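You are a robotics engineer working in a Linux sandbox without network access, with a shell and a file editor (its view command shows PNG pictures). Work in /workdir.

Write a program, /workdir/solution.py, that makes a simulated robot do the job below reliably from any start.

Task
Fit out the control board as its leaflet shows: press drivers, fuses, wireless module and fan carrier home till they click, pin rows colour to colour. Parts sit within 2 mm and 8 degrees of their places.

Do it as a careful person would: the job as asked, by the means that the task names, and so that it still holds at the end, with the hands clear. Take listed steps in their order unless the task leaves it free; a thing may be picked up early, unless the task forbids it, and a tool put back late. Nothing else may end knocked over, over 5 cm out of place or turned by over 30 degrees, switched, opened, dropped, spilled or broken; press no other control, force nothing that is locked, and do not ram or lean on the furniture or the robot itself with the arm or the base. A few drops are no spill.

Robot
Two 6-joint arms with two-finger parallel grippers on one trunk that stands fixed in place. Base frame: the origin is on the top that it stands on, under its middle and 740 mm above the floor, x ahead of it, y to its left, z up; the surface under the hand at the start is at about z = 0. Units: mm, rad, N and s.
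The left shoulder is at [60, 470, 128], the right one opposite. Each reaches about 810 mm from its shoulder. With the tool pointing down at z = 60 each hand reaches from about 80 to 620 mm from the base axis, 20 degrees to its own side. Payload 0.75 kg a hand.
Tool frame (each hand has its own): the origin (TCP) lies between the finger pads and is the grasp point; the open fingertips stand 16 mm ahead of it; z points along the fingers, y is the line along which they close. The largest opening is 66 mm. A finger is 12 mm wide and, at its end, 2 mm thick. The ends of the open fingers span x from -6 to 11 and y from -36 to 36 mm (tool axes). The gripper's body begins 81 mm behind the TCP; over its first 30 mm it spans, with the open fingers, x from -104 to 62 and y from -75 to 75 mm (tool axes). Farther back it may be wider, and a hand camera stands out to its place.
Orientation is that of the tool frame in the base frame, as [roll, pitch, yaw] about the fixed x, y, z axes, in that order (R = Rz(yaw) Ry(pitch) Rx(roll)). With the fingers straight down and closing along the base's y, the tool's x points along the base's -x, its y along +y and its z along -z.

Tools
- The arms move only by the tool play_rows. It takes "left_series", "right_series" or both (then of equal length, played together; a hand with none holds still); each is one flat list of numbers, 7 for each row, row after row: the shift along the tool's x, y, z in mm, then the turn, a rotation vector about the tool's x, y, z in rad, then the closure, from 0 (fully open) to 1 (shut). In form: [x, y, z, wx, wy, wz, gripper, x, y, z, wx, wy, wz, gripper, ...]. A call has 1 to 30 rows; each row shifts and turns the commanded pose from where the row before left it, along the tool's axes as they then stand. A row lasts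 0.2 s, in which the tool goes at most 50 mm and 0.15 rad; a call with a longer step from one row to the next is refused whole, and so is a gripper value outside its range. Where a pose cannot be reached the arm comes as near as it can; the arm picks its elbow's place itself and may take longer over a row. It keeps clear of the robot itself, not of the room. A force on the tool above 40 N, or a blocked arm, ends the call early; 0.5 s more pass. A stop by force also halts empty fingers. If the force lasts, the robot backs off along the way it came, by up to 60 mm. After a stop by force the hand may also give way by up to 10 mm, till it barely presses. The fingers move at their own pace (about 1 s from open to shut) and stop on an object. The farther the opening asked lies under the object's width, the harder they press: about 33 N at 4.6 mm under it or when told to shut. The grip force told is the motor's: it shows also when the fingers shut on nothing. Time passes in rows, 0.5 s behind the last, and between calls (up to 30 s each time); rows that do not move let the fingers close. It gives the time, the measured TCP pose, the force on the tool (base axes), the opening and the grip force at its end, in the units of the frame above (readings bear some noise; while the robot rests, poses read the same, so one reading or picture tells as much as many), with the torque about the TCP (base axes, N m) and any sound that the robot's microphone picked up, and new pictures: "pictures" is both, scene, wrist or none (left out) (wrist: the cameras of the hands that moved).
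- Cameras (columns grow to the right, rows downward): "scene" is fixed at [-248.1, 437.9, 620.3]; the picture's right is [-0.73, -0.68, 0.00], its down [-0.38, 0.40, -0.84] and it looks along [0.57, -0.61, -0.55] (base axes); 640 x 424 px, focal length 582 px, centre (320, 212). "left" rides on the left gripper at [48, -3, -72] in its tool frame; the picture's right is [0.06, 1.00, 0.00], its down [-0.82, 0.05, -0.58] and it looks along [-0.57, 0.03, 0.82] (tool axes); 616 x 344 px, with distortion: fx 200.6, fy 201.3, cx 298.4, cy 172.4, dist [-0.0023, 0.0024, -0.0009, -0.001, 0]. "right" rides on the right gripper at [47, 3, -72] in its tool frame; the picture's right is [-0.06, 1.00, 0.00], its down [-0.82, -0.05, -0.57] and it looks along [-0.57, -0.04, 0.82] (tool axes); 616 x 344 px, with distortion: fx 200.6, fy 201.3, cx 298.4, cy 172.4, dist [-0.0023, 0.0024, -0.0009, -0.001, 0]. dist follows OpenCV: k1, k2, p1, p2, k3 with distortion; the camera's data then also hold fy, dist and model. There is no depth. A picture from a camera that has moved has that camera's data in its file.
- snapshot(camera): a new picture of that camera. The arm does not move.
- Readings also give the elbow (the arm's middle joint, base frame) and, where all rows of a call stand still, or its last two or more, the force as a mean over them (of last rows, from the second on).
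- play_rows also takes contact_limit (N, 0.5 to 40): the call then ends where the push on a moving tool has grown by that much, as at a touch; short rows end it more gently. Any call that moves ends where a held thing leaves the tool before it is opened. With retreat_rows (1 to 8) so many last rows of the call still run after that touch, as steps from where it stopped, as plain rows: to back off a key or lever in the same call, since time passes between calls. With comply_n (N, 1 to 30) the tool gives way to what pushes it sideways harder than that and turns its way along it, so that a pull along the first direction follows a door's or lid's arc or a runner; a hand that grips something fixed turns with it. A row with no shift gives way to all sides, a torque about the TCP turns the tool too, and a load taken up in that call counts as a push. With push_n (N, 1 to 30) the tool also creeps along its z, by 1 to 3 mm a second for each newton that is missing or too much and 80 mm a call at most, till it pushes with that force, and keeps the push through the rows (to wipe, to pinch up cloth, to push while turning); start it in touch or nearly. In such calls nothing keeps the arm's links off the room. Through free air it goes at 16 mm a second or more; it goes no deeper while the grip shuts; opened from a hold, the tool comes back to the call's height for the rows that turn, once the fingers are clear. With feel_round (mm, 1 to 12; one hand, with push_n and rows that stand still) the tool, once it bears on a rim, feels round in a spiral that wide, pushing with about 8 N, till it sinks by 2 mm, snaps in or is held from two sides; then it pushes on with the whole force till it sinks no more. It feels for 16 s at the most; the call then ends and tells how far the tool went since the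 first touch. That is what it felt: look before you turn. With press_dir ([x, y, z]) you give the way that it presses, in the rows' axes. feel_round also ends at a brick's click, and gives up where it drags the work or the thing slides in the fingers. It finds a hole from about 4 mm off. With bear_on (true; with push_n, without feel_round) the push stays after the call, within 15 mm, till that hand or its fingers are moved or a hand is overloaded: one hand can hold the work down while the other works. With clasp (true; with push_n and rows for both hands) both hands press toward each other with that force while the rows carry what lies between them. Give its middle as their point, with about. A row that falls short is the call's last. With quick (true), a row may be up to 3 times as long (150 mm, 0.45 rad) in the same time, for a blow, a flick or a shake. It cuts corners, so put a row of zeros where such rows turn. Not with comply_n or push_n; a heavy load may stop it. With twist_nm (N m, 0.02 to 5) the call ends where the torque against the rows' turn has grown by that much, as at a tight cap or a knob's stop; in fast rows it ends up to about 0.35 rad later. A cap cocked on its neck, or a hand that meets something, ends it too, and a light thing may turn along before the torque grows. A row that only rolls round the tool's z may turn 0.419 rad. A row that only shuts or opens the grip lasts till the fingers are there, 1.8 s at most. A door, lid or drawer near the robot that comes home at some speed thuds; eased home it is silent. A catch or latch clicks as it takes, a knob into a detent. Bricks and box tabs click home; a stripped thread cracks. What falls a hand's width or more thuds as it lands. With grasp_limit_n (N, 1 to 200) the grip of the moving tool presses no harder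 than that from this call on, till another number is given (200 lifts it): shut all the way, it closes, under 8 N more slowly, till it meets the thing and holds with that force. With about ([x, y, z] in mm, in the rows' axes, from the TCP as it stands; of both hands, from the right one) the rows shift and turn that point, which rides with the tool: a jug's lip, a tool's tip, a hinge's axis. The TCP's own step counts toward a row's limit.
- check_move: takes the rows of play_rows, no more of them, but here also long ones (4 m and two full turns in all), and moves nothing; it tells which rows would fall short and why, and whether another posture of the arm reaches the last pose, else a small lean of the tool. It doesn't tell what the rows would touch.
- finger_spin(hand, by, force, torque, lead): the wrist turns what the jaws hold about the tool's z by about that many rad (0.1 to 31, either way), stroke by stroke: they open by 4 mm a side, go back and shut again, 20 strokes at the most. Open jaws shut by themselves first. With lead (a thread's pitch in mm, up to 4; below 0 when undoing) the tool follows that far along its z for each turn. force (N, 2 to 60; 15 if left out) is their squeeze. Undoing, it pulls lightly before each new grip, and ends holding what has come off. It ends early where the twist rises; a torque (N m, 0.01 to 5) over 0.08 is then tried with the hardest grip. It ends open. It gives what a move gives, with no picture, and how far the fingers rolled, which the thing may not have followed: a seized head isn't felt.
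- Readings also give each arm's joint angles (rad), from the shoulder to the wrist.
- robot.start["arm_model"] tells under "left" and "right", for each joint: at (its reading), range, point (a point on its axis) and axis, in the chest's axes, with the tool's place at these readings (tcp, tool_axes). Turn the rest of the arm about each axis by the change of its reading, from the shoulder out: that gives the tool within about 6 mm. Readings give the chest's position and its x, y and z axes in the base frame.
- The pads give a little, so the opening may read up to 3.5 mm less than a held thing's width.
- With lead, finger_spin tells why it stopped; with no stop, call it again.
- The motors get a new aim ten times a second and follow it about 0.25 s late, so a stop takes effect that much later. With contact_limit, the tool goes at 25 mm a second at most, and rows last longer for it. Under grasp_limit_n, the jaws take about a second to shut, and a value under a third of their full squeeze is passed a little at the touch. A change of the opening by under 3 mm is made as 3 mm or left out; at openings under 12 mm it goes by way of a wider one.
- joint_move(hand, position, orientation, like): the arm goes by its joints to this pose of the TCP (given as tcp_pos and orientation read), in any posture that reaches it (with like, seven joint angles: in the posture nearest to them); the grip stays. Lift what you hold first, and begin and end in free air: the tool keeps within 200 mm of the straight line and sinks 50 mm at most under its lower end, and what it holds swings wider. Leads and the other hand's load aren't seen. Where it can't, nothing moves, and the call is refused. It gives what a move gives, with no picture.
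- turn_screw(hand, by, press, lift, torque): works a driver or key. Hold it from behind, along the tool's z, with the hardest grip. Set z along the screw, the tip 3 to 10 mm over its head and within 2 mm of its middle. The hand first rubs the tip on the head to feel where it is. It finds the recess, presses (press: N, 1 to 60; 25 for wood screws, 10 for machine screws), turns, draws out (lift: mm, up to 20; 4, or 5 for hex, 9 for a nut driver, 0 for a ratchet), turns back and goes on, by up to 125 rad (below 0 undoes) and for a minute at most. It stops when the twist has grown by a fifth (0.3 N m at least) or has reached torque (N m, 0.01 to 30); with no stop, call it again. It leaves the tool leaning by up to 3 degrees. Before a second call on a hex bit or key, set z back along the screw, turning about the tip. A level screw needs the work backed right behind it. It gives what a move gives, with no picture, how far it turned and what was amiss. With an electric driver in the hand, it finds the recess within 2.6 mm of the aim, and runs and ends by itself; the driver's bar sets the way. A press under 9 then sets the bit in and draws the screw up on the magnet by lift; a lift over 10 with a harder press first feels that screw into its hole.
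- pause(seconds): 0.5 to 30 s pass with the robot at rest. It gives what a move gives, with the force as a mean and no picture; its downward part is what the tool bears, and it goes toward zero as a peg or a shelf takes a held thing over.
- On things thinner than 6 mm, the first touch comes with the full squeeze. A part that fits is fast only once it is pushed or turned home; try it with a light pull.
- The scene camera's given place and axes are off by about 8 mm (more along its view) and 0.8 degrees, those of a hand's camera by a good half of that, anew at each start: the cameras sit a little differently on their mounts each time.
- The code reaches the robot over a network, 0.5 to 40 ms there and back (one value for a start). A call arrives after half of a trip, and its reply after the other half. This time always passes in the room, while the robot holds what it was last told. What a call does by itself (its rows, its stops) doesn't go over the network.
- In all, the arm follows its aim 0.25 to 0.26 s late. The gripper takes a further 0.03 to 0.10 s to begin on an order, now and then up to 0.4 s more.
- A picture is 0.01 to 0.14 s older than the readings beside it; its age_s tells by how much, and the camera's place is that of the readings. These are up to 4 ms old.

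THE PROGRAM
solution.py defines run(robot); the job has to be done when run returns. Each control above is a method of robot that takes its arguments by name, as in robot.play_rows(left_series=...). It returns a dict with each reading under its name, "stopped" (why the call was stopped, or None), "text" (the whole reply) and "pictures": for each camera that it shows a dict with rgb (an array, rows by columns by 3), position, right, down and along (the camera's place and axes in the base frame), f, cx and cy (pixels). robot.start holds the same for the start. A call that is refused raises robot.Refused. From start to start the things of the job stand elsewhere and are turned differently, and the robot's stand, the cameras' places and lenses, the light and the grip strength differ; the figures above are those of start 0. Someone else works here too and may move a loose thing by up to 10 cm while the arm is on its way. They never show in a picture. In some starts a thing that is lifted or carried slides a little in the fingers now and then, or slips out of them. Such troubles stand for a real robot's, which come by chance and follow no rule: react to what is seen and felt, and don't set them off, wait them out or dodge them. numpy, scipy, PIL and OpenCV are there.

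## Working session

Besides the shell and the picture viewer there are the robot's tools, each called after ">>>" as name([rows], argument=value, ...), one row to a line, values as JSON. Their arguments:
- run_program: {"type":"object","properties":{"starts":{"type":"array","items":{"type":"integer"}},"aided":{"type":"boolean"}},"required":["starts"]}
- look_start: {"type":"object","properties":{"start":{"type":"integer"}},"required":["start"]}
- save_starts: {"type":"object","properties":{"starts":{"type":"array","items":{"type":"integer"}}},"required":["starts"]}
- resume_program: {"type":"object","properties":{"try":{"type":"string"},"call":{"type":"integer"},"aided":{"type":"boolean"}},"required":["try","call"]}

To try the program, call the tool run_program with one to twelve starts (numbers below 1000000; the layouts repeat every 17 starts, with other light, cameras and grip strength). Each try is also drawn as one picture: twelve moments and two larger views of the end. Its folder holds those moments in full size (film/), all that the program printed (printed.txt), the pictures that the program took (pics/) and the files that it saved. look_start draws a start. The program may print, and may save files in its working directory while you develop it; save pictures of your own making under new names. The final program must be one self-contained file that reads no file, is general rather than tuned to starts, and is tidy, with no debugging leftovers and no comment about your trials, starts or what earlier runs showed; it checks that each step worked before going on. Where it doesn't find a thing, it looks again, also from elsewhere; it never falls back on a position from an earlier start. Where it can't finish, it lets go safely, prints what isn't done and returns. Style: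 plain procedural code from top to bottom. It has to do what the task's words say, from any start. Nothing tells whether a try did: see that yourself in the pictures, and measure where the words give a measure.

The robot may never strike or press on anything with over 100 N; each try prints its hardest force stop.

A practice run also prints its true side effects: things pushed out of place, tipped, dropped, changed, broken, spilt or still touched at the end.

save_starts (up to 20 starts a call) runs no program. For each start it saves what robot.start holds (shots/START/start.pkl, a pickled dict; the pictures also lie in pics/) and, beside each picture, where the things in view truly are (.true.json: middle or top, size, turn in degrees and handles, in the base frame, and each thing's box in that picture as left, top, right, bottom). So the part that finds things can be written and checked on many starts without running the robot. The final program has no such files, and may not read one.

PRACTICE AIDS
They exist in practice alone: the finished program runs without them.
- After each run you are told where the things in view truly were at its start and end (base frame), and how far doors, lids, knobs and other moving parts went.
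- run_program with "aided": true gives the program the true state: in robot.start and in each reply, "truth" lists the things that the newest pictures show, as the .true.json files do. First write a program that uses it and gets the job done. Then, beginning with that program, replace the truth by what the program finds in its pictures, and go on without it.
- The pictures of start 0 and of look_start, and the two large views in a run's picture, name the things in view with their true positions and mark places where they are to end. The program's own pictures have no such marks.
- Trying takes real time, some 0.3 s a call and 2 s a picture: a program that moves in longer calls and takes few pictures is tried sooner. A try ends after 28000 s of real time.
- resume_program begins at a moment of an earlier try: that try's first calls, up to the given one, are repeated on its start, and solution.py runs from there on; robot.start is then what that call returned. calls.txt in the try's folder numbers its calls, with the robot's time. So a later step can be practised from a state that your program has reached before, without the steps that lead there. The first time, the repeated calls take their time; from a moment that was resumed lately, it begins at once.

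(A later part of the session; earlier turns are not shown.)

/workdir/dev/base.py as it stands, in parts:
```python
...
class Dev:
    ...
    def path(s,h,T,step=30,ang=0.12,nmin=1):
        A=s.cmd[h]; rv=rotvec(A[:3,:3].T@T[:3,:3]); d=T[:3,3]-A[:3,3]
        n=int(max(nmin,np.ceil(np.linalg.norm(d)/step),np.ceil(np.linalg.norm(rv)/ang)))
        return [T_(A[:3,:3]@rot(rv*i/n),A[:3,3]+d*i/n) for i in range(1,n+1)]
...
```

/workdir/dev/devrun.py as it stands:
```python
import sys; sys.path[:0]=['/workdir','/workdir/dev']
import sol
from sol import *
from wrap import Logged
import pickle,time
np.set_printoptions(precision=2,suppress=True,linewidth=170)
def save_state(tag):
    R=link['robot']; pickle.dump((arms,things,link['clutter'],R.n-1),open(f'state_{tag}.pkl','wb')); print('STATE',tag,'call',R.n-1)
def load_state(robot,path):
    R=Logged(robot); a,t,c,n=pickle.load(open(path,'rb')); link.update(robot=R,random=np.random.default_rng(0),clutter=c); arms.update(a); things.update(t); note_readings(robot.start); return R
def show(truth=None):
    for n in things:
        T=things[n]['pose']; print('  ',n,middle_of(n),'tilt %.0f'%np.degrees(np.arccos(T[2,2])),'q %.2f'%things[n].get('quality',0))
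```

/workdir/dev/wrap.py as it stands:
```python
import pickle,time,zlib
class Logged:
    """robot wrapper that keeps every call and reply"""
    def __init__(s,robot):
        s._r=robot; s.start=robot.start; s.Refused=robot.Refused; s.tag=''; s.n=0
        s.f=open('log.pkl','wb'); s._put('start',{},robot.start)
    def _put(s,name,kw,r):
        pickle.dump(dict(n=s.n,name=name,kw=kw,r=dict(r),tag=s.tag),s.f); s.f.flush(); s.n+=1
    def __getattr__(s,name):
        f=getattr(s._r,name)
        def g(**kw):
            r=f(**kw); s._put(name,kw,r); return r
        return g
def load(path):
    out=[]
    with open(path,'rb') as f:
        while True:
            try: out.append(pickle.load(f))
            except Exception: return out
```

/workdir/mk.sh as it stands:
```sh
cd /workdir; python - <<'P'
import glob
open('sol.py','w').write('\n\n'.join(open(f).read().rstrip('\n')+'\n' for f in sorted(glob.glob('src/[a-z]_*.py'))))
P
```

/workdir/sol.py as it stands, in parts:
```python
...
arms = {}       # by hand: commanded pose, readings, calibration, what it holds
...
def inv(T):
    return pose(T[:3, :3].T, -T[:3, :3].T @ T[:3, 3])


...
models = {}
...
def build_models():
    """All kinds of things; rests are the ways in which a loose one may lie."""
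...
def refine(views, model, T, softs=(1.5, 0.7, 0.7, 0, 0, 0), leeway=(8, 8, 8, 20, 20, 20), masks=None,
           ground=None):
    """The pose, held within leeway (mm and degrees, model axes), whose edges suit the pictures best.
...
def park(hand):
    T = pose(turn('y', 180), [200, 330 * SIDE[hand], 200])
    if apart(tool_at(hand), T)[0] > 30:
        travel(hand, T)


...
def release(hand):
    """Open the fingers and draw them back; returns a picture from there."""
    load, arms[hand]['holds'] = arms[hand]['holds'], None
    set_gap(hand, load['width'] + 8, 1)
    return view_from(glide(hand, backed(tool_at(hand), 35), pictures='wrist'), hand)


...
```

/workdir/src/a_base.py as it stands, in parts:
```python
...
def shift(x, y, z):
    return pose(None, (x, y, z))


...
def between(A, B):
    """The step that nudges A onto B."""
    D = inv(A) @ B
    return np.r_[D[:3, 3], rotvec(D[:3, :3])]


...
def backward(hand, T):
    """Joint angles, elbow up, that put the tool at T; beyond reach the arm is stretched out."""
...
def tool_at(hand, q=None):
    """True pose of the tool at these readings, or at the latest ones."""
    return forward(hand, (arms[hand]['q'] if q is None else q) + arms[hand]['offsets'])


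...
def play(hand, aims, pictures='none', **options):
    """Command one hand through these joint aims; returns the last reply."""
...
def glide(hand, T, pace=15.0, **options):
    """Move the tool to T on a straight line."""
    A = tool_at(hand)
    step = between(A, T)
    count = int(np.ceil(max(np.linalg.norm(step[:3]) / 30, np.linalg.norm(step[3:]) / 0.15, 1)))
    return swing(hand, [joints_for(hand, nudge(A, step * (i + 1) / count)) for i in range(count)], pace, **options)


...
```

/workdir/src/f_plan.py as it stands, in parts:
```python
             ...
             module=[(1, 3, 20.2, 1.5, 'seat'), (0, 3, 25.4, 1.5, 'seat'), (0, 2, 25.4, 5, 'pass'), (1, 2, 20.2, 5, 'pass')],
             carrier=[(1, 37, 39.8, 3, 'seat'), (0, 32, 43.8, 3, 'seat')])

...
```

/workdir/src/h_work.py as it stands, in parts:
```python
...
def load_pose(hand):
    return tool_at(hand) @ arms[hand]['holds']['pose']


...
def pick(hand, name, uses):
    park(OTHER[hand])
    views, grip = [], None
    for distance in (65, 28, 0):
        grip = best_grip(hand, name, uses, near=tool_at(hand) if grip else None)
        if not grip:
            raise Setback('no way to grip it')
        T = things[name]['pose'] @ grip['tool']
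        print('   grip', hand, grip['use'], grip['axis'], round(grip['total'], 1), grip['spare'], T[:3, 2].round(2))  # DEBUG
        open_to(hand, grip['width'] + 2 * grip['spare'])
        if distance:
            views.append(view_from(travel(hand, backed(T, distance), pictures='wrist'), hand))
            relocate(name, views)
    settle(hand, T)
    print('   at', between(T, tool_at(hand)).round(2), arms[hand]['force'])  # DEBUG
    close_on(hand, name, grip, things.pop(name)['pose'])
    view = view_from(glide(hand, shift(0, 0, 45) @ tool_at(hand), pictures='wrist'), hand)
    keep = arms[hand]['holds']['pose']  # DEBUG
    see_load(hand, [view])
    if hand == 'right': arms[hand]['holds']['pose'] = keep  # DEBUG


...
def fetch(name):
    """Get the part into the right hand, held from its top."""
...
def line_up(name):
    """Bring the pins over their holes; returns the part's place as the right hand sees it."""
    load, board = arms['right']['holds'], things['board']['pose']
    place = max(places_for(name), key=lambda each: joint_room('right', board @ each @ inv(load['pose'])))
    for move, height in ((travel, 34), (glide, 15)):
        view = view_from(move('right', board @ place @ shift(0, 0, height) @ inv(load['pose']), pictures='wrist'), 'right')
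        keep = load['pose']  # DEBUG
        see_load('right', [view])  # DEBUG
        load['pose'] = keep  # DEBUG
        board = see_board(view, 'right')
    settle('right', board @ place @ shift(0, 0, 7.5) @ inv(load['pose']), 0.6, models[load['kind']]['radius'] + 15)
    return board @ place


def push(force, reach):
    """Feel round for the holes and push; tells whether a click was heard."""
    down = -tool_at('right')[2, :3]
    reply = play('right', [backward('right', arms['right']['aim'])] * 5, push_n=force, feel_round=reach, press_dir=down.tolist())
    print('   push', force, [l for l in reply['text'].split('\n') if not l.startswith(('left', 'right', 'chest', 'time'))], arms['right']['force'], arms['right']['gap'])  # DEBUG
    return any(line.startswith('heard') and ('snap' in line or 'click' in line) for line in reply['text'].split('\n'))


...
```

```bash
cd /workdir; cat runs/015_start0/printed.txt | cut -c1-220 | head -75
```

```text
wireless module call 1
   grip right seat 1 0.0 5 [ 0.01 -0.03 -1.  ]
   relocate wireless module [ 0.6  0.9 -1.   1.6  6.7  0.1] 0.32
   grip right seat 1 0.5 5 [-0.11 -0.   -0.99]
   relocate wireless module [ 0.3  0.1 -1.2 -1.  -1.3 -0.2] 0.39
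   grip right seat 1 0.3 5 [-0.08 -0.02 -1.  ]
      settle [ 0.8  0.7 -5.8 -0.2 -0.1 -0. ] [  1.   0. -20.   1.  20.   1.]
      settle [-1.   0.7 -0.8 -0.4 -0.2 -0.1] [-1.  0. -2.  0. -3. -4.]
      settle [-0.7 -1.3  1.5 -0.1 -0.1 -0. ] [-2.  0.  5. -2. -3. -3.]
      settle [-0.3 -1.4  0.5 -0.1 -0.1  0.2] [-2.  0.  2.  0.  2.  4.]
   at [ 0.89 -0.64  2.28  0.01  0.01 -0.  ] [-1.9 -2.6 -5. ]
   gap right 19.2 20.2 33.1 [6.7 9.6 0. ]
   load right [-0.1 -0.2 -0.3] [-0.9 -3.7  0.1] [950.6    0.42] flipped [634.2    0.27] gap 19.2
STATE got_wireless call 9
   load right [ 0.3 -0.2 -1. ] [ 0.3 -2.1 -0.1] [990.11   0.43] flipped [715.49   0.3 ] gap 19.2
   board [-0.11  0.08 -0.73  0.23  0.33  0.12]
   load right [ 0.4 -0.1 -1.2] [-0.1 -2.  -0.4] [927.74   0.41] flipped [649.81   0.27] gap 19.2
   board [-0.03  0.31 -0.61  0.24  0.36  0.1 ]
      settle [-0.1 -0.4  0.5  0.  -0.   0.1] [-1.  0.  2. -0. -3.  2.]
      settle [-0.2 -0.3 -0.5  0.  -0.   0.1] [-1.  0. -2. -0.  4.  2.]
   over [-0.18  0.29  7.03  0.02  0.01  0.18]
   STOPPED right stopped in row 5 (right hand): it sank and bears again, or is held from two sides; the commanded pose is now the measured one 19.2 [-0.7  0.6  1.7]
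   push 10 ['the right tool went since the first touch: [-0.1, 0.2, -4.2]', 'heard: snap', 'stopped in row 5 (right hand): it sank and bears again, or is held from two sides; the commanded pose is now the measured one'] 
   now [ 0.04  0.03 -0.23 -0.05  0.01 -0.17]
   board [-0.15  0.19 -0.87  0.24  0.31  0.07]
   seated [ 0.1  -0.09  0.32  0.71 -2.03 -0.28] [array([517.31,   0.24]), array([170.57,   0.02]), array([465.74,   0.23])]
driver E call 17
   grip right pass 0 2.0 5 [ 0.01  0.03 -1.  ]
   relocate driver E [ 0.4 -5.6  0.   0.4  1.2 73.5] 0.65
   grip right pass 1 3.7 5 [ 0.12  0.29 -0.95]
   relocate driver E [  6.1   2.1  -0.3   1.9  -3.4 -72.9] 0.64
   grip right pass 0 2.6 5 [ 0.01  0.02 -1.  ]
      settle [-0.4 -0.2  1.4  0.1  0.   0.1] [-1.  0.  5. -0. -8.  1.]
      settle [-0.2 -1.   0.9  0.2  0.1  0.1] [-1.  0.  3.  1. -2.  0.]
      settle [-0.2 -0.6  0.2  0.2  0.1 -0. ] [-1.  0.  1.  1.  1. -2.]
   at [ 0.26  0.54 -0.2  -0.01 -0.    0.  ] [3.2 3.2 3.9]
   gap right 19.1 20.3 33.0 [1.  1.8 4.4]
   load right [-0.2 -0.1 -1. ] [-0.3 -0.4  0.4] [1422.55    0.68] flipped [1329.79    0.59] gap 19.1
   set down right [180. -18.   9.] [ 0.09 -0.05 -0.99]
      settle [ 1.7 -0.5  0.7  0.2  0.1  0.1] [ 1.  0.  3.  6. -5.  1.]
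      settle [ 1.7 -0.7  0.5  0.2  0.1  0. ] [ 2.  0.  2.  4. -3.  1.]
      settle [ 1.6 -0.9  0.4  0.2  0.1 -0.1] [ 2.  0.  2.  4. -1. -2.]
      settle [ 1.6 -0.9  0.4  0.2  0.  -0.2] [ 3.  0.  2.  3. -1. -4.]
   relocate driver E [ -0.6  -3.3  -1.7  -0.8   1.2 -71. ] 0.62
   grip left pass 1 3.0 5 [-0.18 -0.25 -0.95]
   relocate driver E [-3.5  0.7  0.   0.1 -1.7 72.6] 0.64
   grip left pass 0 2.7 5 [-0.01 -0.02 -1.  ]
   relocate driver E [-0.7  1.9 -1.1  5.9  0.4 -0.7] 0.64
   grip left pass 0 2.0 5 [-0.01 -0.01 -1.  ]
      settle [-0.1 -0.4 -1.6  0.2 -0.  -0. ] [-1.  0. -6.  5.  7. -3.]
      settle [-0.3 -0.4 -1.7  0.2 -0.  -0.3] [-2.  0. -6.  5.  7.  6.]
      settle [ 0.3  1.1 -0.7  0.1 -0.3 -0. ] [ 0.  0. -2. -3.  8.  2.]
      settle [ 1.  -0.2  0.1  0.3 -0.2 -0.1] [1. 0. 1. 2. 2. 2.]
   at [-0.36  0.57 -0.5  -0.01  0.01 -0.  ] [-1.7 10.8 -0.4]
   gap left 19.1 20.3 32.9 [-1.   5.4  1.3]
   load left [ 0.6  0.1 -0.9] [-0.7  0.9  0. ] [1919.58    0.7 ] flipped [1800.16    0.62] gap 19.1
   meet [190.   0.  60.] [-0.29 -0.74 -0.61] [-0.28  0.74 -0.61] [1.06 0.33 2.01 1.31 0.71 1.72] [1.   0.29 2.02 1.38 0.72 0.2 ]
   load left [ 0.4 -0.  -0.2] [-0.2 -5.6  0.3] [1667.51    0.61] flipped [1438.18    0.52] gap 19.1
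   load left [-1.1 -0.4 -3.4] [1.  0.7 0.4] [1144.07    0.32] flipped [1135.08    0.31] gap 19.1
   load left [1.9 0.1 0.3] [-0.5  0.2 -0.1] [1818.9    0.5] flipped [1750.23    0.48] gap 19.1
      settle [-0.2  0.   0.   0.1  0.1  0.1] [-0.  0. -1. -2. -1.  5.]
   at [ 0.27 -0.02 -0.04 -0.   -0.   -0.  ] [-4.3 -8.8  2.1]
   gap right 9.3 11.2 33.0 [ -4.7 -10.2   3.2]
   load right [-0.3 -0.1  1.4] [-0.2 -0.1  0.4] [550.99   0.29] flipped [387.63   0.2 ] gap 9.3
STATE got_driver call 50
   load right [ 2.   0.4 -5.7] [ 2.7 -9.   0.5] [233.     0.13] flipped [261.92   0.16] gap 9.2
   board [-0.07 -0.06 -0.55 -0.2   0.77  0.09]
   load right [ 1.4  0.6 -3.6] [ 2.5 -2.4 -1.1] [411.09   0.21] flipped [391.55   0.21] gap 9.2
   board [ 0.19  0.03 -0.74 -0.18  0.75  0.16]
      settle [ 0.8  0.8  0.2 -0.2  0.1 -0.1] [ 0.  0.  1. -7. -1.  2.]
      settle [ 0.5  0.4 -0.6 -0.2  0.1 -0.1] [ 1.  0. -2. -6.  4.  2.]
      settle [ 0.2  0.4 -0.7 -0.1 -0.   0. ] [-0.  0. -3. -2.  6.  1.]
      settle [-0.1 -0.6 -0.4  0.   0.   0.1] [ 1.  0. -2.  0.  1.  3.]
   over [ 0.32 -0.6   7.2  -0.15 -0.06  0.07]
   STOPPED right stopped in row 5 (right hand): it sank and bears again, or is held from two sides; the commanded pose is now the measured one 9.2 [ 0.9 -0.3  3.4]
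```

```bash
cd /workdir; cat runs/015_start0/printed.txt | cut -c1-220 | sed -n 76,112p; python dev/sh.py v/a.png 2 1 0,0,616,344 015_start0:60-90; python -c "
import cv2; print(cv2.imread('/workdir/v/a.png').shape)"
```

```text
   push 10 ['the right tool went since the first touch: [-2.5, -0.1, -6.0]', 'heard: snap', 'stopped in row 5 (right hand): it sank and bears again, or is held from two sides; the commanded pose is now the measured one']
   now [-0.88  0.25 -0.5   0.03 -1.09 -0.1 ]
   board [ 0.28  0.33 -0.38 -0.12  0.71  0.04]
   seated [ 0.01  0.06  1.42  0.09 -0.47  0.16] [array([244.2 ,   0.02]), array([260.36,   0.05]), array([225.77,   0.02])]
fan carrier call 62
   grip right seat 1 0.0 5 [ 0.01 -0.02 -1.  ]
   relocate fan carrier [ 1.4  0.1 -0.4  0.4 -3.   0.1] 0.68
   grip right seat 1 0.1 5 [-0.02  0.02 -1.  ]
   relocate fan carrier [-0.   0.   0.3 -0.1  0.5 -0.1] 0.69
   grip right seat 1 0.0 5 [-0.02  0.01 -1.  ]
      settle [ 1.1 -0.1  0.2 -0.   0.2 -0.1] [ 0.  0.  1. -6. -3.  2.]
      settle [ 0.5  0.3 -0.1 -0.1  0.  -0.1] [-1.  0. -0. -1.  2. -4.]
   at [-0.52 -0.24  0.11  0.   -0.    0.  ] [ 2.1 -0.9  5.4]
   gap right 39.0 39.8 32.9 [-0.6 -0.1  6.8]
   load right [ 0.3 -0.1 -0.3] [-0.3  1.  -0. ] [24480.93     0.72] flipped [23670.79     0.71] gap 39.0
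STATE got_fan call 67
   load right [ 0.2 -0.1  0.2] [ 0.   1.5 -0.1] [23414.9      0.66] flipped [22651.66     0.64] gap 39.0
   board [ 0.02 -0.01 -0.49  0.12 -0.17  0.04]
   load right [ 0.2 -0.2  0.3] [ 0.1  1.4 -0.1] [23483.25     0.66] flipped [23165.57     0.66] gap 39.0
   board [-0.04  0.1  -0.29  0.19 -0.12 -0.04]
      settle [-0.7  0.4 -0.7 -0.3 -0.2  0.2] [-1.  0. -3.  0.  1.  0.]
      settle [-0.4  0.4 -1.1 -0.3 -0.2 -0. ] [-0.  0. -4.  0.  3. -1.]
      settle [-0.3  0.3 -1.2 -0.3 -0.2 -0. ] [-0.  0. -4.  0.  4. -1.]
      settle [-0.2  0.1 -0.9 -0.5 -0.4 -0. ] [-0.  0. -3. -0.  2. -1.]
   over [ 0.37  0.77  7.36 -0.16  0.11 -0.25]
   push 10 ['the right tool went since the first touch: [0.6, 1.8, -1.3]'] [ 3.2 12.  13.5] 39.0
   now [ 3.84  5.95  4.15  0.79 -0.2  -1.33]
   push 18 ['the right tool went since the first touch: [0.1, -0.5, 0.0]'] [-1.9 -4.4 13.3] 39.0
   now [ 4.18  5.49  4.22  0.88 -0.6  -0.81]
   push 27 ['the right tool went since the first touch: [-0.2, 0.1, 0.0]'] [ 5.2  4.8 10.4] 39.0
   now [ 4.11  5.47  4.31  0.76 -0.76 -0.7 ]
   load right [ 0.2 -0.2 -1.4] [0.3 1.3 0.1] [23855.44     0.68] flipped [23317.37     0.66] gap 39.0
   board [ 0.07  0.26 -0.26  0.16 -0.16  0.07]
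   load right [ 0.2 -0.3 -1.2] [0.4 1.3 0.1] [23824.11     0.69] flipped [23368.58     0.68] gap 39.0
   board [ 0.3  -0.02 -0.68  0.18  0.12  0.03]
      settle [-1.8  0.2 -2.  -0.4 -1.1  0. ] [-1.  0. -7. -5.  4.  2.]
      settle [-1.  -0.5 -2.3 -0.2 -1.3 -0.2] [ 1.  0. -8. -9.  9.  3.]
(1720, 1232, 3)
```

View /workdir/v/a.png

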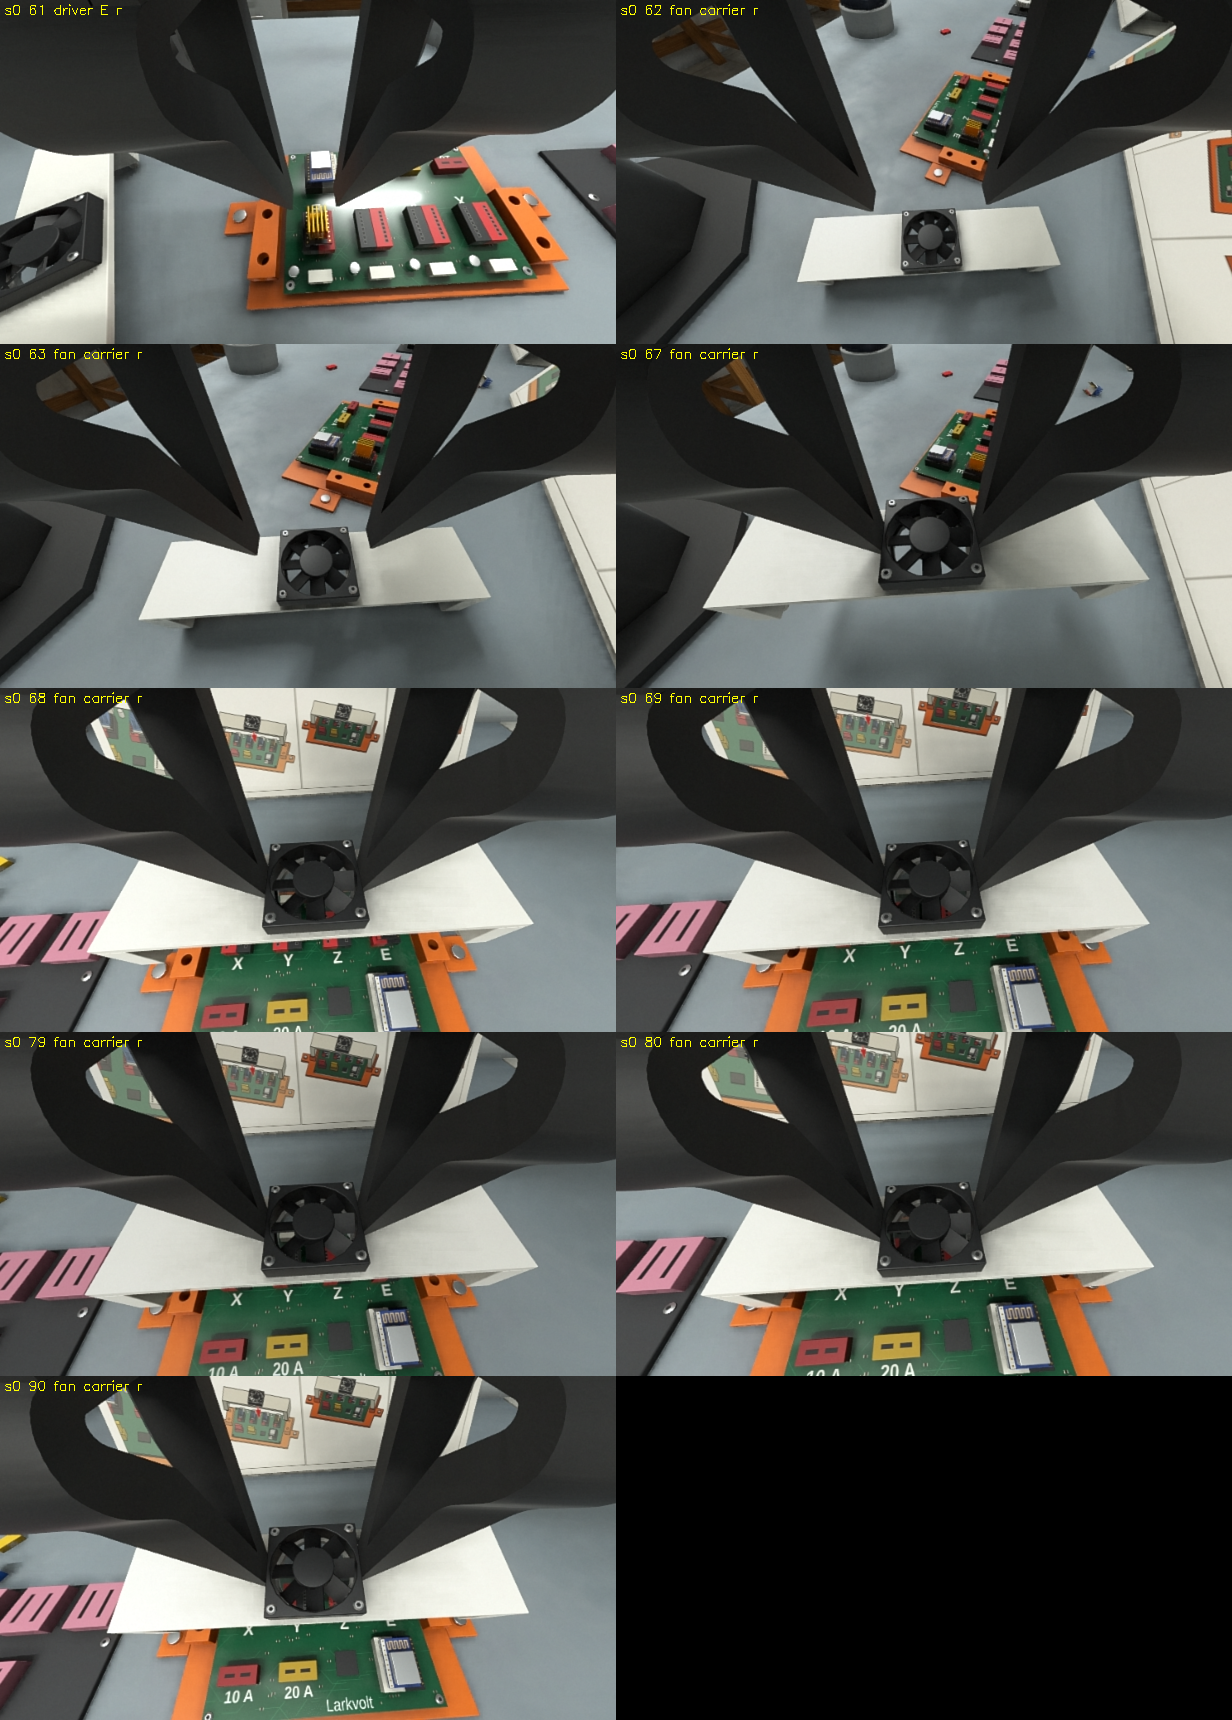

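```bash
cd /workdir; cut -c1-230 runs/012_start0/printed.txt | grep -v trim; python dev/sh.py v/a.png 4 4 275,150,365,260 015_start0:48,49,61,16
```

```text
(0, 0) [-0.07 -0.27  8.54] [-0.07 -0.27  8.54] [ 0.16 -0.09  5.36] -> [-0.13 -0.1   3.56] [ 2.   1.8 12. ] [] None
(1, 0) [1.24 0.41 9.98] [ 1.   -0.14  8.87] [ 0.82 -0.15  6.38] -> [ 0.37 -0.    4.57] [-3.3 -2.6 10.4] [] None
(-1, 0) [-1.07  0.84 11.05] [-1.18 -0.76  7.85] [-0.56  0.02  5.96] -> [-0.25  0.17  4.37] [-0.3 -2.6  9.5] [] None
(1.7, 0) [ 3.24  0.91 10.4 ] [3.04 0.52 8.68] [2.91 0.27 6.3 ] -> [2.93 0.37 5.5 ] [ 1.1  3.1 16.8] [] None
(-1.7, 0) [-1.75  1.1  10.63] [-1.2  -0.15  7.33] [ 0.08 -0.02  6.36] -> [ 0.19 -0.03  4.37] [ 2.1  3.3 10.3] [] None
(0, 1) [-0.1   1.3  10.43] [-0.1   1.3  10.43] [0.9  0.14 5.47] -> [0.91 0.13 5.08] [ 1.   1.5 17.9] [] None
(0, -1) [ 1.98 -1.12  9.89] [ 1.09 -1.67  7.59] [ 1.4  -1.38  6.2 ] -> [ 1.35 -1.28  5.51] [ 1.8  1.7 17.2] [] None
(0, 1.7) [-0.25  1.8   7.84] [-0.25  1.8   7.84] [ 1.05 -0.02  5.67] -> [1.   0.08 5.27] [ 1.1  0.9 18.3] [] None
(0, -1.7) [ 1.23 -2.12 10.08] [-0.07 -1.51  9.05] [-0.69 -2.02  5.15] -> [-0.69 -1.92  5.15] [ 1.8  1.7 19.4] [] None
(2, 0) [ 2.47 -0.87  9.08] [1.71 0.57 7.58]  -> [-0.41 -0.34  0.33] [-1.4 -0.4 -2.5] ['the right tool went since the first touch: [-2.7, -1.8, -5.0]', 'heard: snap', 'stopped in row 5 (right hand): it sank and bears again, or is h
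(0, 2) [-0.39  3.51  7.33] [0.6  0.49 5.33]  -> [-0.19 -0.07 -1.12] [-1.6 -0.8 -0.2] ['the right tool went since the first touch: [-1.0, -0.6, -6.0]', 'heard: snap', 'stopped in row 5 (right hand): it sank and bears again, or is h
(-1.5, -1.5) [-0.87 -1.94  7.54] [-1.26 -1.54  6.24]  -> [-0.43 -0.13 -0.89] [-0.5 -1.4 -1.4] ['the right tool went since the first touch: [0.8, 1.7, -6.2]', 'heard: snap', 'stopped in row 5 (right hand): it sank and bears again, 
```

View /workdir/v/a.png

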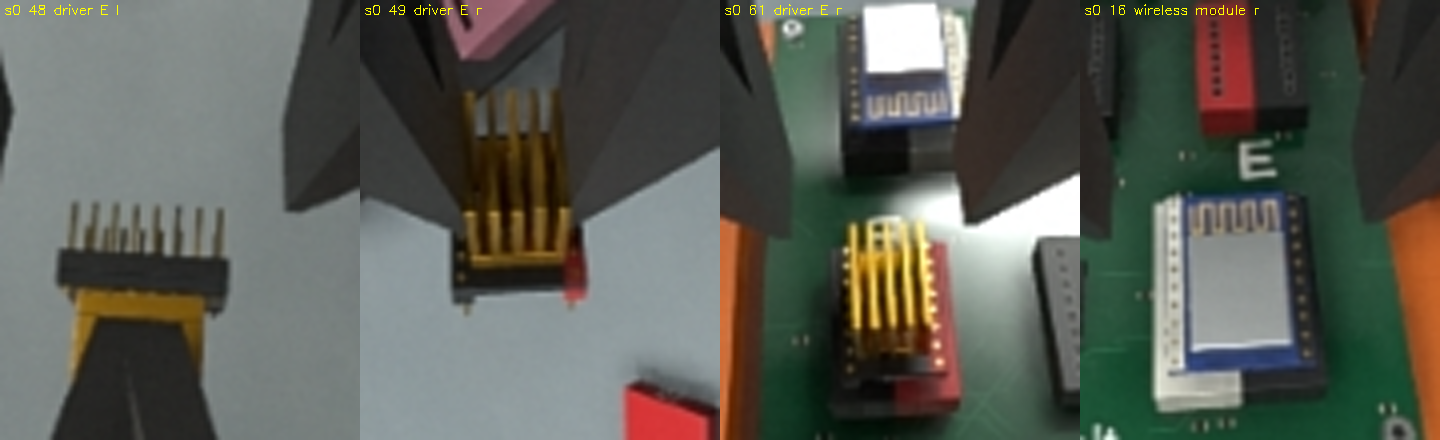

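```bash
cd /workdir; python - <<'P'
s=open('src/f_plan.py').read()
s=s.replace("carrier=[(1, 37, 39.8, 3, 'seat'), (0, 32, 43.8, 3, 'seat')]","carrier=[(0, 37, 39.8, 3.5, 'seat'), (1, 37, 39.8, 3.5, 'move')]")
open('src/f_plan.py','w').write(s)
s=open('src/h_work.py').read()
s=s.replace("""    if hand == 'right': arms""","""    if hand == 'right' and name != 'fan carrier': arms""")
s=s.replace("""        load['pose'] = keep  # DEBUG""","""        if name != 'fan carrier': load['pose'] = keep  # DEBUG""")
s=s.replace("""shift(0, 0, 7.5) @ inv(load['pose']), 0.6, models[load['kind']]['radius'] + 15)
""","""shift(0, 0, 8.5) @ inv(load['pose']), 0.6, models[load['kind']]['radius'] + 15)
    print('   high', (between(board @ place, load_pose('right')) * [1, 1, 1, 57, 57, 57]).round(2))  # DEBUG
    glide('right', shift(0, 0, -1.5) @ tool_at('right'))
""")
open('src/h_work.py','w').write(s)
P
sh mk.sh
cat > solution.py <<'P'
import sys; sys.path[:0]=['/workdir','/workdir/dev']
from devrun import *
def run(robot):
    build_models(); R=load_state(robot,'/workdir/runs/009_start0/state_survey.pkl')
    name='fan carrier'; fetch(name); save_state('got')
    for i in range(4):
        goal=line_up(name); where=lambda:(between(goal, load_pose('right')) * [1, 1, 1, 57, 57, 57]).round(2)
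        print('   over',where())
        for force,reach in((12,3),(22,1)):
            c=push(force,reach); print('   now',where())
            if c or where()[2]>5: break
        glide('right', shift(0, 0, 30) @ tool_at('right'))
        print('   up',where(),arms['right']['force'])
P
```

```text
(no output)
```

>>> resume_program(try="009_start0", call=23, aided=true)

```text
start 0: the program crashed; ended at 146 s after 15 calls; force stops 0; side effects: cb fan is still touched; picture: runs/016_start0/film.png
truly, at the start (base frame, mm): blue motor driver middle [349.0, 172.0, 7.0], turned 131.0 degrees; blue motor driver middle [338.0, 102.0, 12.0], turned 83.0 degrees; blue motor driver middle [422.0, 72.0, 7.0], turned 20.0 degrees; gold motor driver middle [379.0, -125.0, 7.0], turned 155.0 degrees; red fuse middle [151.0, 50.0, 3.0], turned 58.0 degrees; yellow fuse middle [380.0, 122.0, 3.0], turned -27.0 degrees; wireless module middle [369.0, -2.0, 7.0], turned -88.0 degrees; fan carrier middle [307.0, -359.0, 24.0], turned 28.0 degrees; spare gear middle [281.0, 234.0, 25.0], turned -90.0 degrees; board leaflet middle [568.0, -166.0, 133.0], turned -87.0 degrees; cover nut middle [281.0, 379.0, 97.0], turned -90.0 degrees; extruder cover middle [281.0, 424.0, 85.0], turned -90.0 degrees; stripped gear middle [281.0, 413.0, 68.0], turned -84.0 degrees; extruder leaflet middle [585.0, 424.0, 133.0], turned -90.0 degrees
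truly, at the end (base frame, mm): blue motor driver middle [349.0, 172.0, 7.0], turned 131.0 degrees; blue motor driver middle [338.0, 102.0, 12.0], turned 83.0 degrees; blue motor driver middle [422.0, 72.0, 7.0], turned 20.0 degrees; gold motor driver middle [379.0, -125.0, 7.0], turned 155.0 degrees; red fuse middle [151.0, 50.0, 3.0], turned 58.0 degrees; yellow fuse middle [380.0, 122.0, 3.0], turned -27.0 degrees; wireless module middle [369.0, -2.0, 7.0], turned -88.0 degrees; fan carrier middle [299.0, -184.0, 54.0], turned 90.0 degrees; spare gear middle [281.0, 234.0, 25.0], turned -90.0 degrees; board leaflet middle [568.0, -166.0, 133.0], turned -87.0 degrees; extruder leaflet middle [585.0, 424.0, 133.0], turned -90.0 degrees
.0 5 [-0.01 -0.01 -1.  ]
   relocate fan carrier [ 0.1 -0.  -0.1 -0.1 -0.1  0. ] 0.72
   grip right seat 0 0.0 5 [-0.01 -0.   -1.  ]
      settle [ 0.2  0.9  0.1 -0.1  0.1  0.1] [1. 0. 0. 2. 1. 4.]
      settle [-0.   0.3 -0.2 -0.1  0.1  0.1] [-0.  0. -1.  2.  1.  2.]
   at [ 0.06 -0.23  0.18  0.   -0.   -0.  ] [ 2.9 -0.2  4.1]
   gap right 39.0 39.8 33.5 [1.4 0.2 5.8]
   load right [-0.5 -0.1 -0.2] [-0.1 -0.7  0.1] [18012.57     0.7 ] flipped [18189.29     0.7 ] gap 39.0
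STATE got call 6
   load right [ 0.3  0.  -0.1] [-0.1  0.1  0. ] [16161.88     0.62] flipped [17224.81     0.66] gap 39.0
   board [-0.03  0.11 -0.58  0.41  0.7   0.02]
   load right [-0.2  0.   0.1] [-0.2  0.1  0. ] [16019.91     0.62] flipped [16776.43     0.64] gap 39.0
   board [ 0.07  0.24 -0.63  0.45  0.73 -0.15]
      settle [-0.3 -0.3  0.8  0.1 -0.1  0.2] [ 0.  0.  3. -0. -6.  2.]
      settle [-0.2 -0.4  0.1  0.1 -0.1  0.2] [-0.  0.  0. -0. -2.  2.]
   high [ 0.39  0.21  8.6   0.03 -0.06  0.11]
   over [ 0.48  0.62  7.51  0.03 -0.06  0.11]
   STOPPED right stopped in row 5 (right hand): it sank and bears again, or is held from two sides; the commanded pose is now the measured one 39.0 [-2.2 -3.  -2.1]
   push 12 ['the right tool went since the first touch: [-0.2, -0.8, -5.5]', 'stopped in row 5 (right hand): it sank and bears again, or is held from two sides; the commanded pose is now the measured one'] [-2.2 -3.  -2.1] 39.0
   now [ 0.03  0.39  0.71 -0.8   0.28  0.07]
   push 22 ['the right tool went since the first touch: [0.0, 0.0, -0.4]'] [ 3.1  5.3 13.5] 39.0
   now [-0.17 -0.46  0.18 -1.69  0.63  0.07]
   up [ 0.25  7.74 12.36  0.36 -0.31  0.05] [  3.3   0.2 -17.4]
Traceback (most recent call last):
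  File "solution.py", line 7, in run
    goal=line_up(name); where=lambda:(between(goal, load_pose('right')) * [1, 1, 1, 57, 57, 57]).round(2)
  File "/workdir/sol.py", line 1520, in line_up
    view = view_from(move('right', board @ place @ shift(0, 0, height) @ inv(load['pose']), pictures='wrist'), 'right')
                     ~~~~^^^^^^^^^^^^^^^^^^^^^^^^^^^^^^^^^^^^^^^^^^^^^^^^^^^^^^^^^^^^^^^^^^^^^^^^^^^^^^^^^^^^
  File "/workdir/sol.py", line 1144, in travel
    raise Setback('the %s hand did not get there' % hand)
sol.Setback: the right hand did not get there
```

```bash
cd /workdir; cat runs/016_start0/printed.txt | cut -c1-170 | grep -v settle
```

```text
   grip right seat 0 0.0 5 [ 0.01 -0.02 -1.  ]
   relocate fan carrier [ 0.7  0.5 -0.1  0.3 -1.2 -0. ] 0.73
   grip right seat 0 0.0 5 [-0.01 -0.01 -1.  ]
   relocate fan carrier [ 0.1 -0.  -0.1 -0.1 -0.1  0. ] 0.72
   grip right seat 0 0.0 5 [-0.01 -0.   -1.  ]
   at [ 0.06 -0.23  0.18  0.   -0.   -0.  ] [ 2.9 -0.2  4.1]
   gap right 39.0 39.8 33.5 [1.4 0.2 5.8]
   load right [-0.5 -0.1 -0.2] [-0.1 -0.7  0.1] [18012.57     0.7 ] flipped [18189.29     0.7 ] gap 39.0
STATE got call 6
   load right [ 0.3  0.  -0.1] [-0.1  0.1  0. ] [16161.88     0.62] flipped [17224.81     0.66] gap 39.0
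   board [-0.03  0.11 -0.58  0.41  0.7   0.02]
   load right [-0.2  0.   0.1] [-0.2  0.1  0. ] [16019.91     0.62] flipped [16776.43     0.64] gap 39.0
   board [ 0.07  0.24 -0.63  0.45  0.73 -0.15]
   high [ 0.39  0.21  8.6   0.03 -0.06  0.11]
   over [ 0.48  0.62  7.51  0.03 -0.06  0.11]
   STOPPED right stopped in row 5 (right hand): it sank and bears again, or is held from two sides; the commanded pose is now the measured one 39.0 [-2.2 -3.  -2.1]
   push 12 ['the right tool went since the first touch: [-0.2, -0.8, -5.5]', 'stopped in row 5 (right hand): it sank and bears again, or is held from two sides; the comma
   now [ 0.03  0.39  0.71 -0.8   0.28  0.07]
   push 22 ['the right tool went since the first touch: [0.0, 0.0, -0.4]'] [ 3.1  5.3 13.5] 39.0
   now [-0.17 -0.46  0.18 -1.69  0.63  0.07]
   up [ 0.25  7.74 12.36  0.36 -0.31  0.05] [  3.3   0.2 -17.4]
Traceback (most recent call last):
  File "solution.py", line 7, in run
    goal=line_up(name); where=lambda:(between(goal, load_pose('right')) * [1, 1, 1, 57, 57, 57]).round(2)
  File "/workdir/sol.py", line 1520, in line_up
    view = view_from(move('right', board @ place @ shift(0, 0, height) @ inv(load['pose']), pictures='wrist'), 'right')
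                     ~~~~^^^^^^^^^^^^^^^^^^^^^^^^^^^^^^^^^^^^^^^^^^^^^^^^^^^^^^^^^^^^^^^^^^^^^^^^^^^^^^^^^^^^
  File "/workdir/sol.py", line 1144, in travel
    raise Setback('the %s hand did not get there' % hand)
sol.Setback: the right hand did not get there
```

```bash
cd /workdir; cat > dev/t17.py <<'P'
from common import *
run,a,b=sys.argv[1],int(sys.argv[2]),int(sys.argv[3])
L=load(f'/workdir/runs/{run}/log.pkl')
for e in L[a:b+1]:
    r=e['r']; print(e['n'],r.get('time'),{k:v for k,v in e['kw'].items() if 'series' not in k and k!='press_dir'},[l for l in r['text'].split('\n') if not l.startswith(('left','right','chest','time'))],r.get('right_force'),r.get('right_moment'),[(x['centre'],x['yaw'],x['tilt']) for x in r.get('truth') or [] if sys.argv[4] in x['name']],[k for k in r if k not in L[0]['r']])
P
python dev/t17.py 016_start0 10 15 fan;  python dev/t17.py 015_start0 84 101 fan | grep -v "{'pictures': 'none'} \[\]" | cut -c1-300; cat runs/016_start0/calls.txt | tail -8 | cut -c1-200; python dev/sh.py v/a.png 2 1 0,0,616,344 016_start0:7,15
```

```text
10 117.3 {'pictures': 'none'} [] [1.1, 2.8, 4.0] [-0.26, 0.12, 0.05] [([299.0, -177.0, 42.0], 90.0, 0)] ["right joints allow a turn about the tool's z of"]
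11 118.3 {'pictures': 'none'} [] [1.5, 2.2, 4.4] [-0.28, 0.13, 0.05] [([299.0, -177.0, 41.0], 90.0, 0)] ["right joints allow a turn about the tool's z of"]
12 126.8 {'pictures': 'none', 'push_n': 12, 'feel_round': 3} ['the right tool went since the first touch: [-0.2, -0.8, -5.5]', 'stopped in row 5 (right hand): it sank and bears again, or is held from two sides; the commanded pose is now the measured one'] [-2.2, -3.0, -2.1] [0.31, -0.08, 0.0] [([299.0, -177.0, 34.0], 90.0, 1)] ['left_mean force', 'right_mean force', "right joints allow a turn about the tool's z of", 'the right tool went since the first touch', 'stopped in row 5 (right hand)']
13 144.1 {'pictures': 'none', 'push_n': 22, 'feel_round': 1} ['the right tool went since the first touch: [0.0, 0.0, -0.4]'] [3.1, 5.3, 13.5] [-0.54, 0.29, -0.02] [([299.0, -177.0, 34.0], 90.0, 1)] ['left_mean force', 'right_mean force', "right joints allow a turn about the tool's z of", 'the right tool went since the first touch']
14 145.4 {'pictures': 'none'} [] [3.3, 0.2, -17.4] [0.59, -0.33, -0.06] [([299.0, -181.0, 46.0], 90.0, 9)] ["right joints allow a turn about the tool's z of"]
15 146.3 {'pictures': 'wrist'} [] [-2.7, -11.9, -30.4] [0.49, -0.18, 0.07] [([299.0, -184.0, 54.0], 90.0, 14)] ["right joints allow a turn about the tool's z of"]
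86 312.9 {'pictures': 'none', 'push_n': 10, 'feel_round': 3} ['the right tool went since the first touch: [-4.8, 0.1, -5.0]'] [4.1, -8.3, 10.6] [0.17, -0.29, 0.14] [([298.0, -176.0, 35.0], -90.0, 3)] ['left_mean force', 'right_mean force', "right joints allow a turn about the tool's z of", 'the righ
87 329.7 {'pictures': 'none', 'push_n': 18, 'feel_round': 1} ['the right tool went since the first touch: [0.0, 0.1, 0.0]'] [9.0, -5.5, 9.3] [0.53, -0.22, 0.4] [([298.0, -176.0, 35.0], -90.0, 3)] ['left_mean force', 'right_mean force', "right joints allow a turn about the tool's z of", 'the right to
88 346.4 {'pictures': 'none', 'push_n': 27, 'feel_round': 1} ['the right tool went since the first touch: [0.0, 0.1, 0.1]'] [6.1, -8.2, 9.3] [0.58, -0.19, 0.26] [([298.0, -176.0, 35.0], -90.0, 3)] ['left_mean force', 'right_mean force', "right joints allow a turn about the tool's z of", 'the right t
90 348.6 {'pictures': 'wrist'} [] [-0.2, 1.3, -5.2] [-0.11, -0.01, 0.04] [([293.0, -173.0, 64.0], -91.0, 11)] ["right joints allow a turn about the tool's z of"]
91 350.6 {'pictures': 'wrist'} [] [1.0, 1.9, 3.2] [-0.18, 0.17, -0.04] [([298.0, -175.0, 51.0], -91.0, 11)] ["right joints allow a turn about the tool's z of"]
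97 372.3 {'pictures': 'none', 'push_n': 10, 'feel_round': 3} ['the right tool went since the first touch: [-2.4, -0.5, -5.6]'] [3.5, -4.4, 10.6] [-0.3, -0.2, 0.25] [([299.0, -177.0, 37.0], -90.0, 1)] ['left_mean force', 'right_mean force', "right joints allow a turn about the tool's z of", 'the righ
98 389.0 {'pictures': 'none', 'push_n': 18, 'feel_round': 1} ['the right tool went since the first touch: [-0.2, 0.1, -0.9]'] [6.9, 5.0, 9.5] [0.22, -0.04, 0.28] [([298.0, -177.0, 37.0], -90.0, 2)] ['left_mean force', 'right_mean force', "right joints allow a turn about the tool's z of", 'the right 
99 405.7 {'pictures': 'none', 'push_n': 27, 'feel_round': 1} ['the right tool went since the first touch: [-0.3, 0.2, -2.9]'] [-1.6, 1.2, 11.5] [-0.66, 0.01, 0.68] [([298.0, -177.0, 34.0], -90.0, 2)] ['left_mean force', 'right_mean force', "right joints allow a turn about the tool's z of", 'the righ
31 114.9 s play_rows
32 116.6 s play_rows
33 117.3 s play_rows
34 118.3 s play_rows
35 126.8 s play_rows
36 144.1 s play_rows
37 145.4 s play_rows
38 146.3 s play_rows
```

View /workdir/runs/016_start0/film.png

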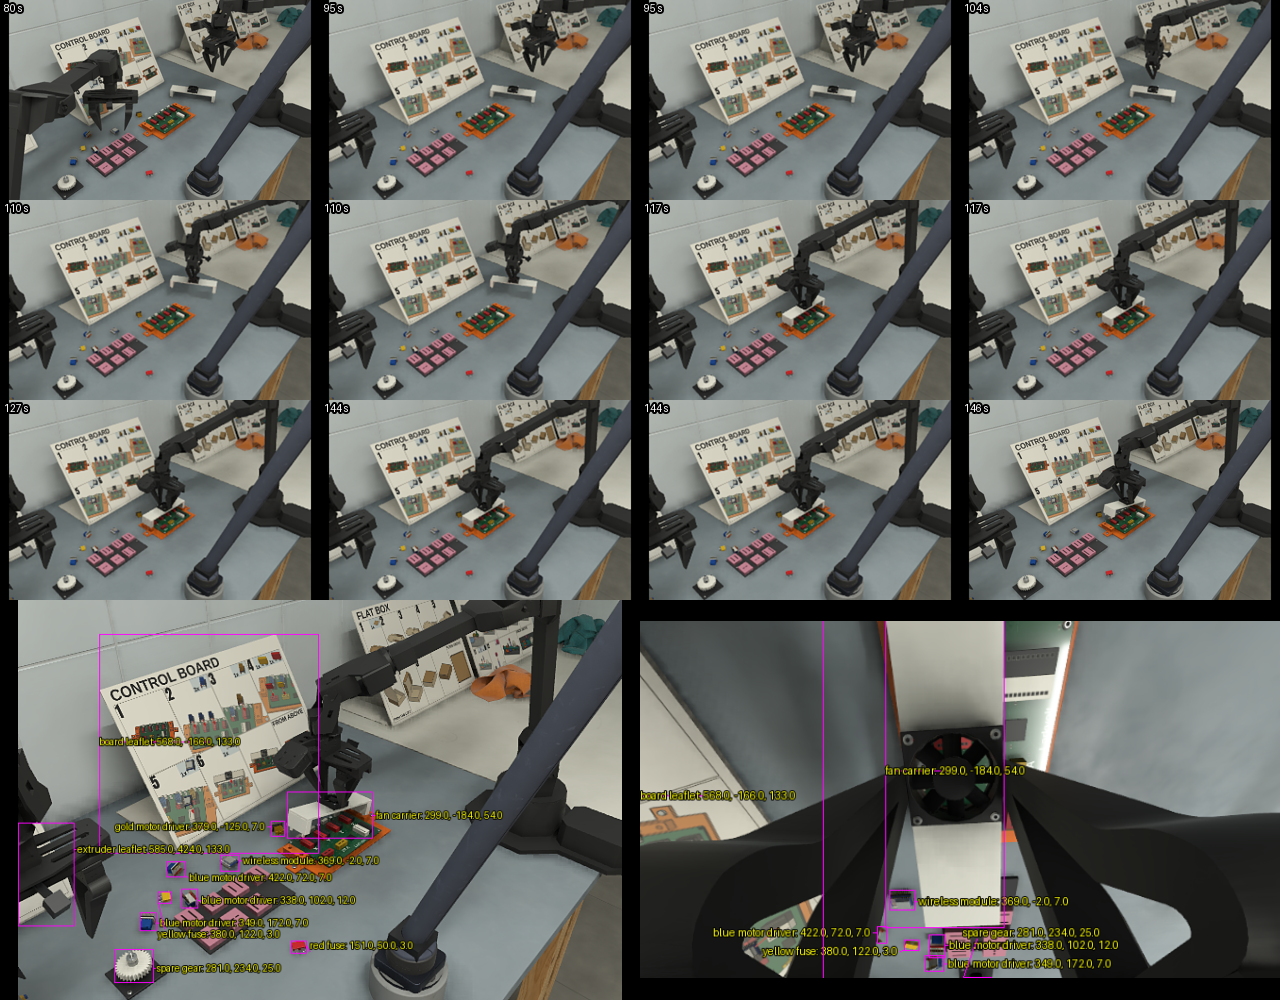

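```bash
cd /workdir; cat > solution.py <<'P'
import sys; sys.path[:0]=['/workdir','/workdir/dev']
from devrun import *
def run(robot):
    build_models(); R=load_state(robot,'/workdir/runs/016_start0/state_got.pkl')
    name='fan carrier'
    goal=line_up(name); where=lambda:(between(goal, load_pose('right')) * [1, 1, 1, 57, 57, 57]).round(2)
    print('   over',where())
    c=push(12,3); print('   now',where())
    for f in (12,20,30):
        r=play('right',[backward('right',arms['right']['aim'])]*15,push_n=f)
        print(f,where(),arms['right']['force'],[l for l in r['text'].split('\n') if not l.startswith(('left', 'right', 'chest', 'time'))],[(x['centre'],x['yaw'],x['tilt']) for x in r.get('truth') or [] if 'fan' in x['name']])
        if 'heard' in r['text']: break
    v=release('right')
    print(between(goal,refine([v],models['carrier'],goal))*[1,1,1,57,57,57])
    park('right')
P
```

```text
(no output)
```

>>> resume_program(try="016_start0", call=29, aided=true)

```text
start 0: the program ran to its end; ended at 154 s after 14 calls; force stops 0; side effects: none; picture: runs/017_start0/film.png
truly, at the start (base frame, mm): blue motor driver middle [349.0, 172.0, 7.0], turned 131.0 degrees; blue motor driver middle [338.0, 102.0, 12.0], turned 83.0 degrees; blue motor driver middle [422.0, 72.0, 7.0], turned 20.0 degrees; gold motor driver middle [379.0, -125.0, 7.0], turned 155.0 degrees; red fuse middle [151.0, 50.0, 3.0], turned 58.0 degrees; yellow fuse middle [380.0, 122.0, 3.0], turned -27.0 degrees; wireless module middle [369.0, -2.0, 7.0], turned -88.0 degrees; fan carrier middle [307.0, -359.0, 24.0], turned 28.0 degrees; spare gear middle [281.0, 234.0, 25.0], turned -90.0 degrees; board leaflet middle [568.0, -166.0, 133.0], turned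 -87.0 degrees; cover nut middle [281.0, 379.0, 97.0], turned -90.0 degrees; extruder cover middle [281.0, 424.0, 85.0], turned -90.0 degrees; stripped gear middle [281.0, 413.0, 68.0], turned -84.0 degrees; extruder leaflet middle [585.0, 424.0, 133.0], turned -90.0 degrees
truly, at the end (base frame, mm): blue motor driver middle [349.0, 172.0, 7.0], turned 131.0 degrees; blue motor driver middle [338.0, 102.0, 12.0], turned 83.0 degrees; blue motor driver middle [422.0, 72.0, 7.0], turned 20.0 degrees; gold motor driver middle [379.0, -125.0, 7.0], turned 155.0 degrees; red fuse middle [151.0, 50.0, 3.0], turned 58.0 degrees; yellow fuse middle [380.0, 122.0, 3.0], turned -27.0 degrees; wireless module middle [369.0, -2.0, 7.0], turned -88.0 degrees; fan carrier middle [299.0, -176.0, 32.0], turned 90.0 degrees; spare gear middle [281.0, 234.0, 25.0], turned -90.0 degrees; extruder leaflet middle [585.0, 424.0, 133.0], turned -90.0 degrees; board leaflet middle [568.0, -166.0, 133.0], turned -87.0 degrees
   load right [0.1 0.1 0. ] [-0.3  0.2  0. ] [16068.91     0.62] flipped [16701.82     0.64] gap 39.0
   board [-0.13  0.38 -0.65  0.86  0.77 -0.14]
   load right [ 0. -0.  0.] [-0.   0.1  0. ] [16025.94     0.62] flipped [16448.       0.63] gap 39.0
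   board [ 0.06  0.09 -0.89  0.55  0.91 -0.22]
      settle [-0.7 -0.6  0.4 -0.5  0.1  0.1] [-2.  0.  1.  3. -4. -2.]
      settle [-0.5 -0.3 -0.1 -0.5  0.1  0.5] [-1.  0. -1.  3.  0.  2.]
      settle [-0.6 -0.2 -0.2 -0.3  0.2  0.3] [-0.  0. -1.  1.  0.  2.]
      settle [-0.5 -0.2 -0.2 -0.3  0.2  0.3] [-0.  0. -1.  1.  0.  1.]
   high [ 0.15  0.49  8.3  -0.08  0.15  0.13]
   over [ 0.24  0.59  8.2  -0.09  0.03  0.24]
   STOPPED right stopped in row 5 (right hand): it sank and bears again, or is held from two sides; the commanded pose is now the measured one 39.0 [-1.3 -0.1 -1.5]
   push 12 ['the right tool went since the first touch: [-0.2, 1.1, -7.9]', 'heard: snap', 'stopped in row 5 (right hand): it sank and bears again, or is held from two sides; the commanded pose is now the measured one'] [-1.3 -0.1 -1.5] 39.0
   now [-0.11 -0.46 -1.07 -0.06  0.55  0.14]
12 [-0.47 -0.69 -1.37 -0.22  0.74 -0.03] [-2.7 -4.4 12.9] [] [([299.0, -176.0, 32.0], 90.0, 0)]
20 [-0.58 -0.87 -1.58 -0.43  0.98 -0.03] [-4.1 -6.4 22.5] [] [([299.0, -176.0, 32.0], 90.0, 0)]
30 [-0.46 -1.59 -2.49 -0.82  1.17  0.09] [-4.7 -6.  32.4] [] [([299.0, -176.0, 32.0], 90.0, 0)]
[-0.45 -0.08 -0.54  0.5   0.43  0.12]
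```

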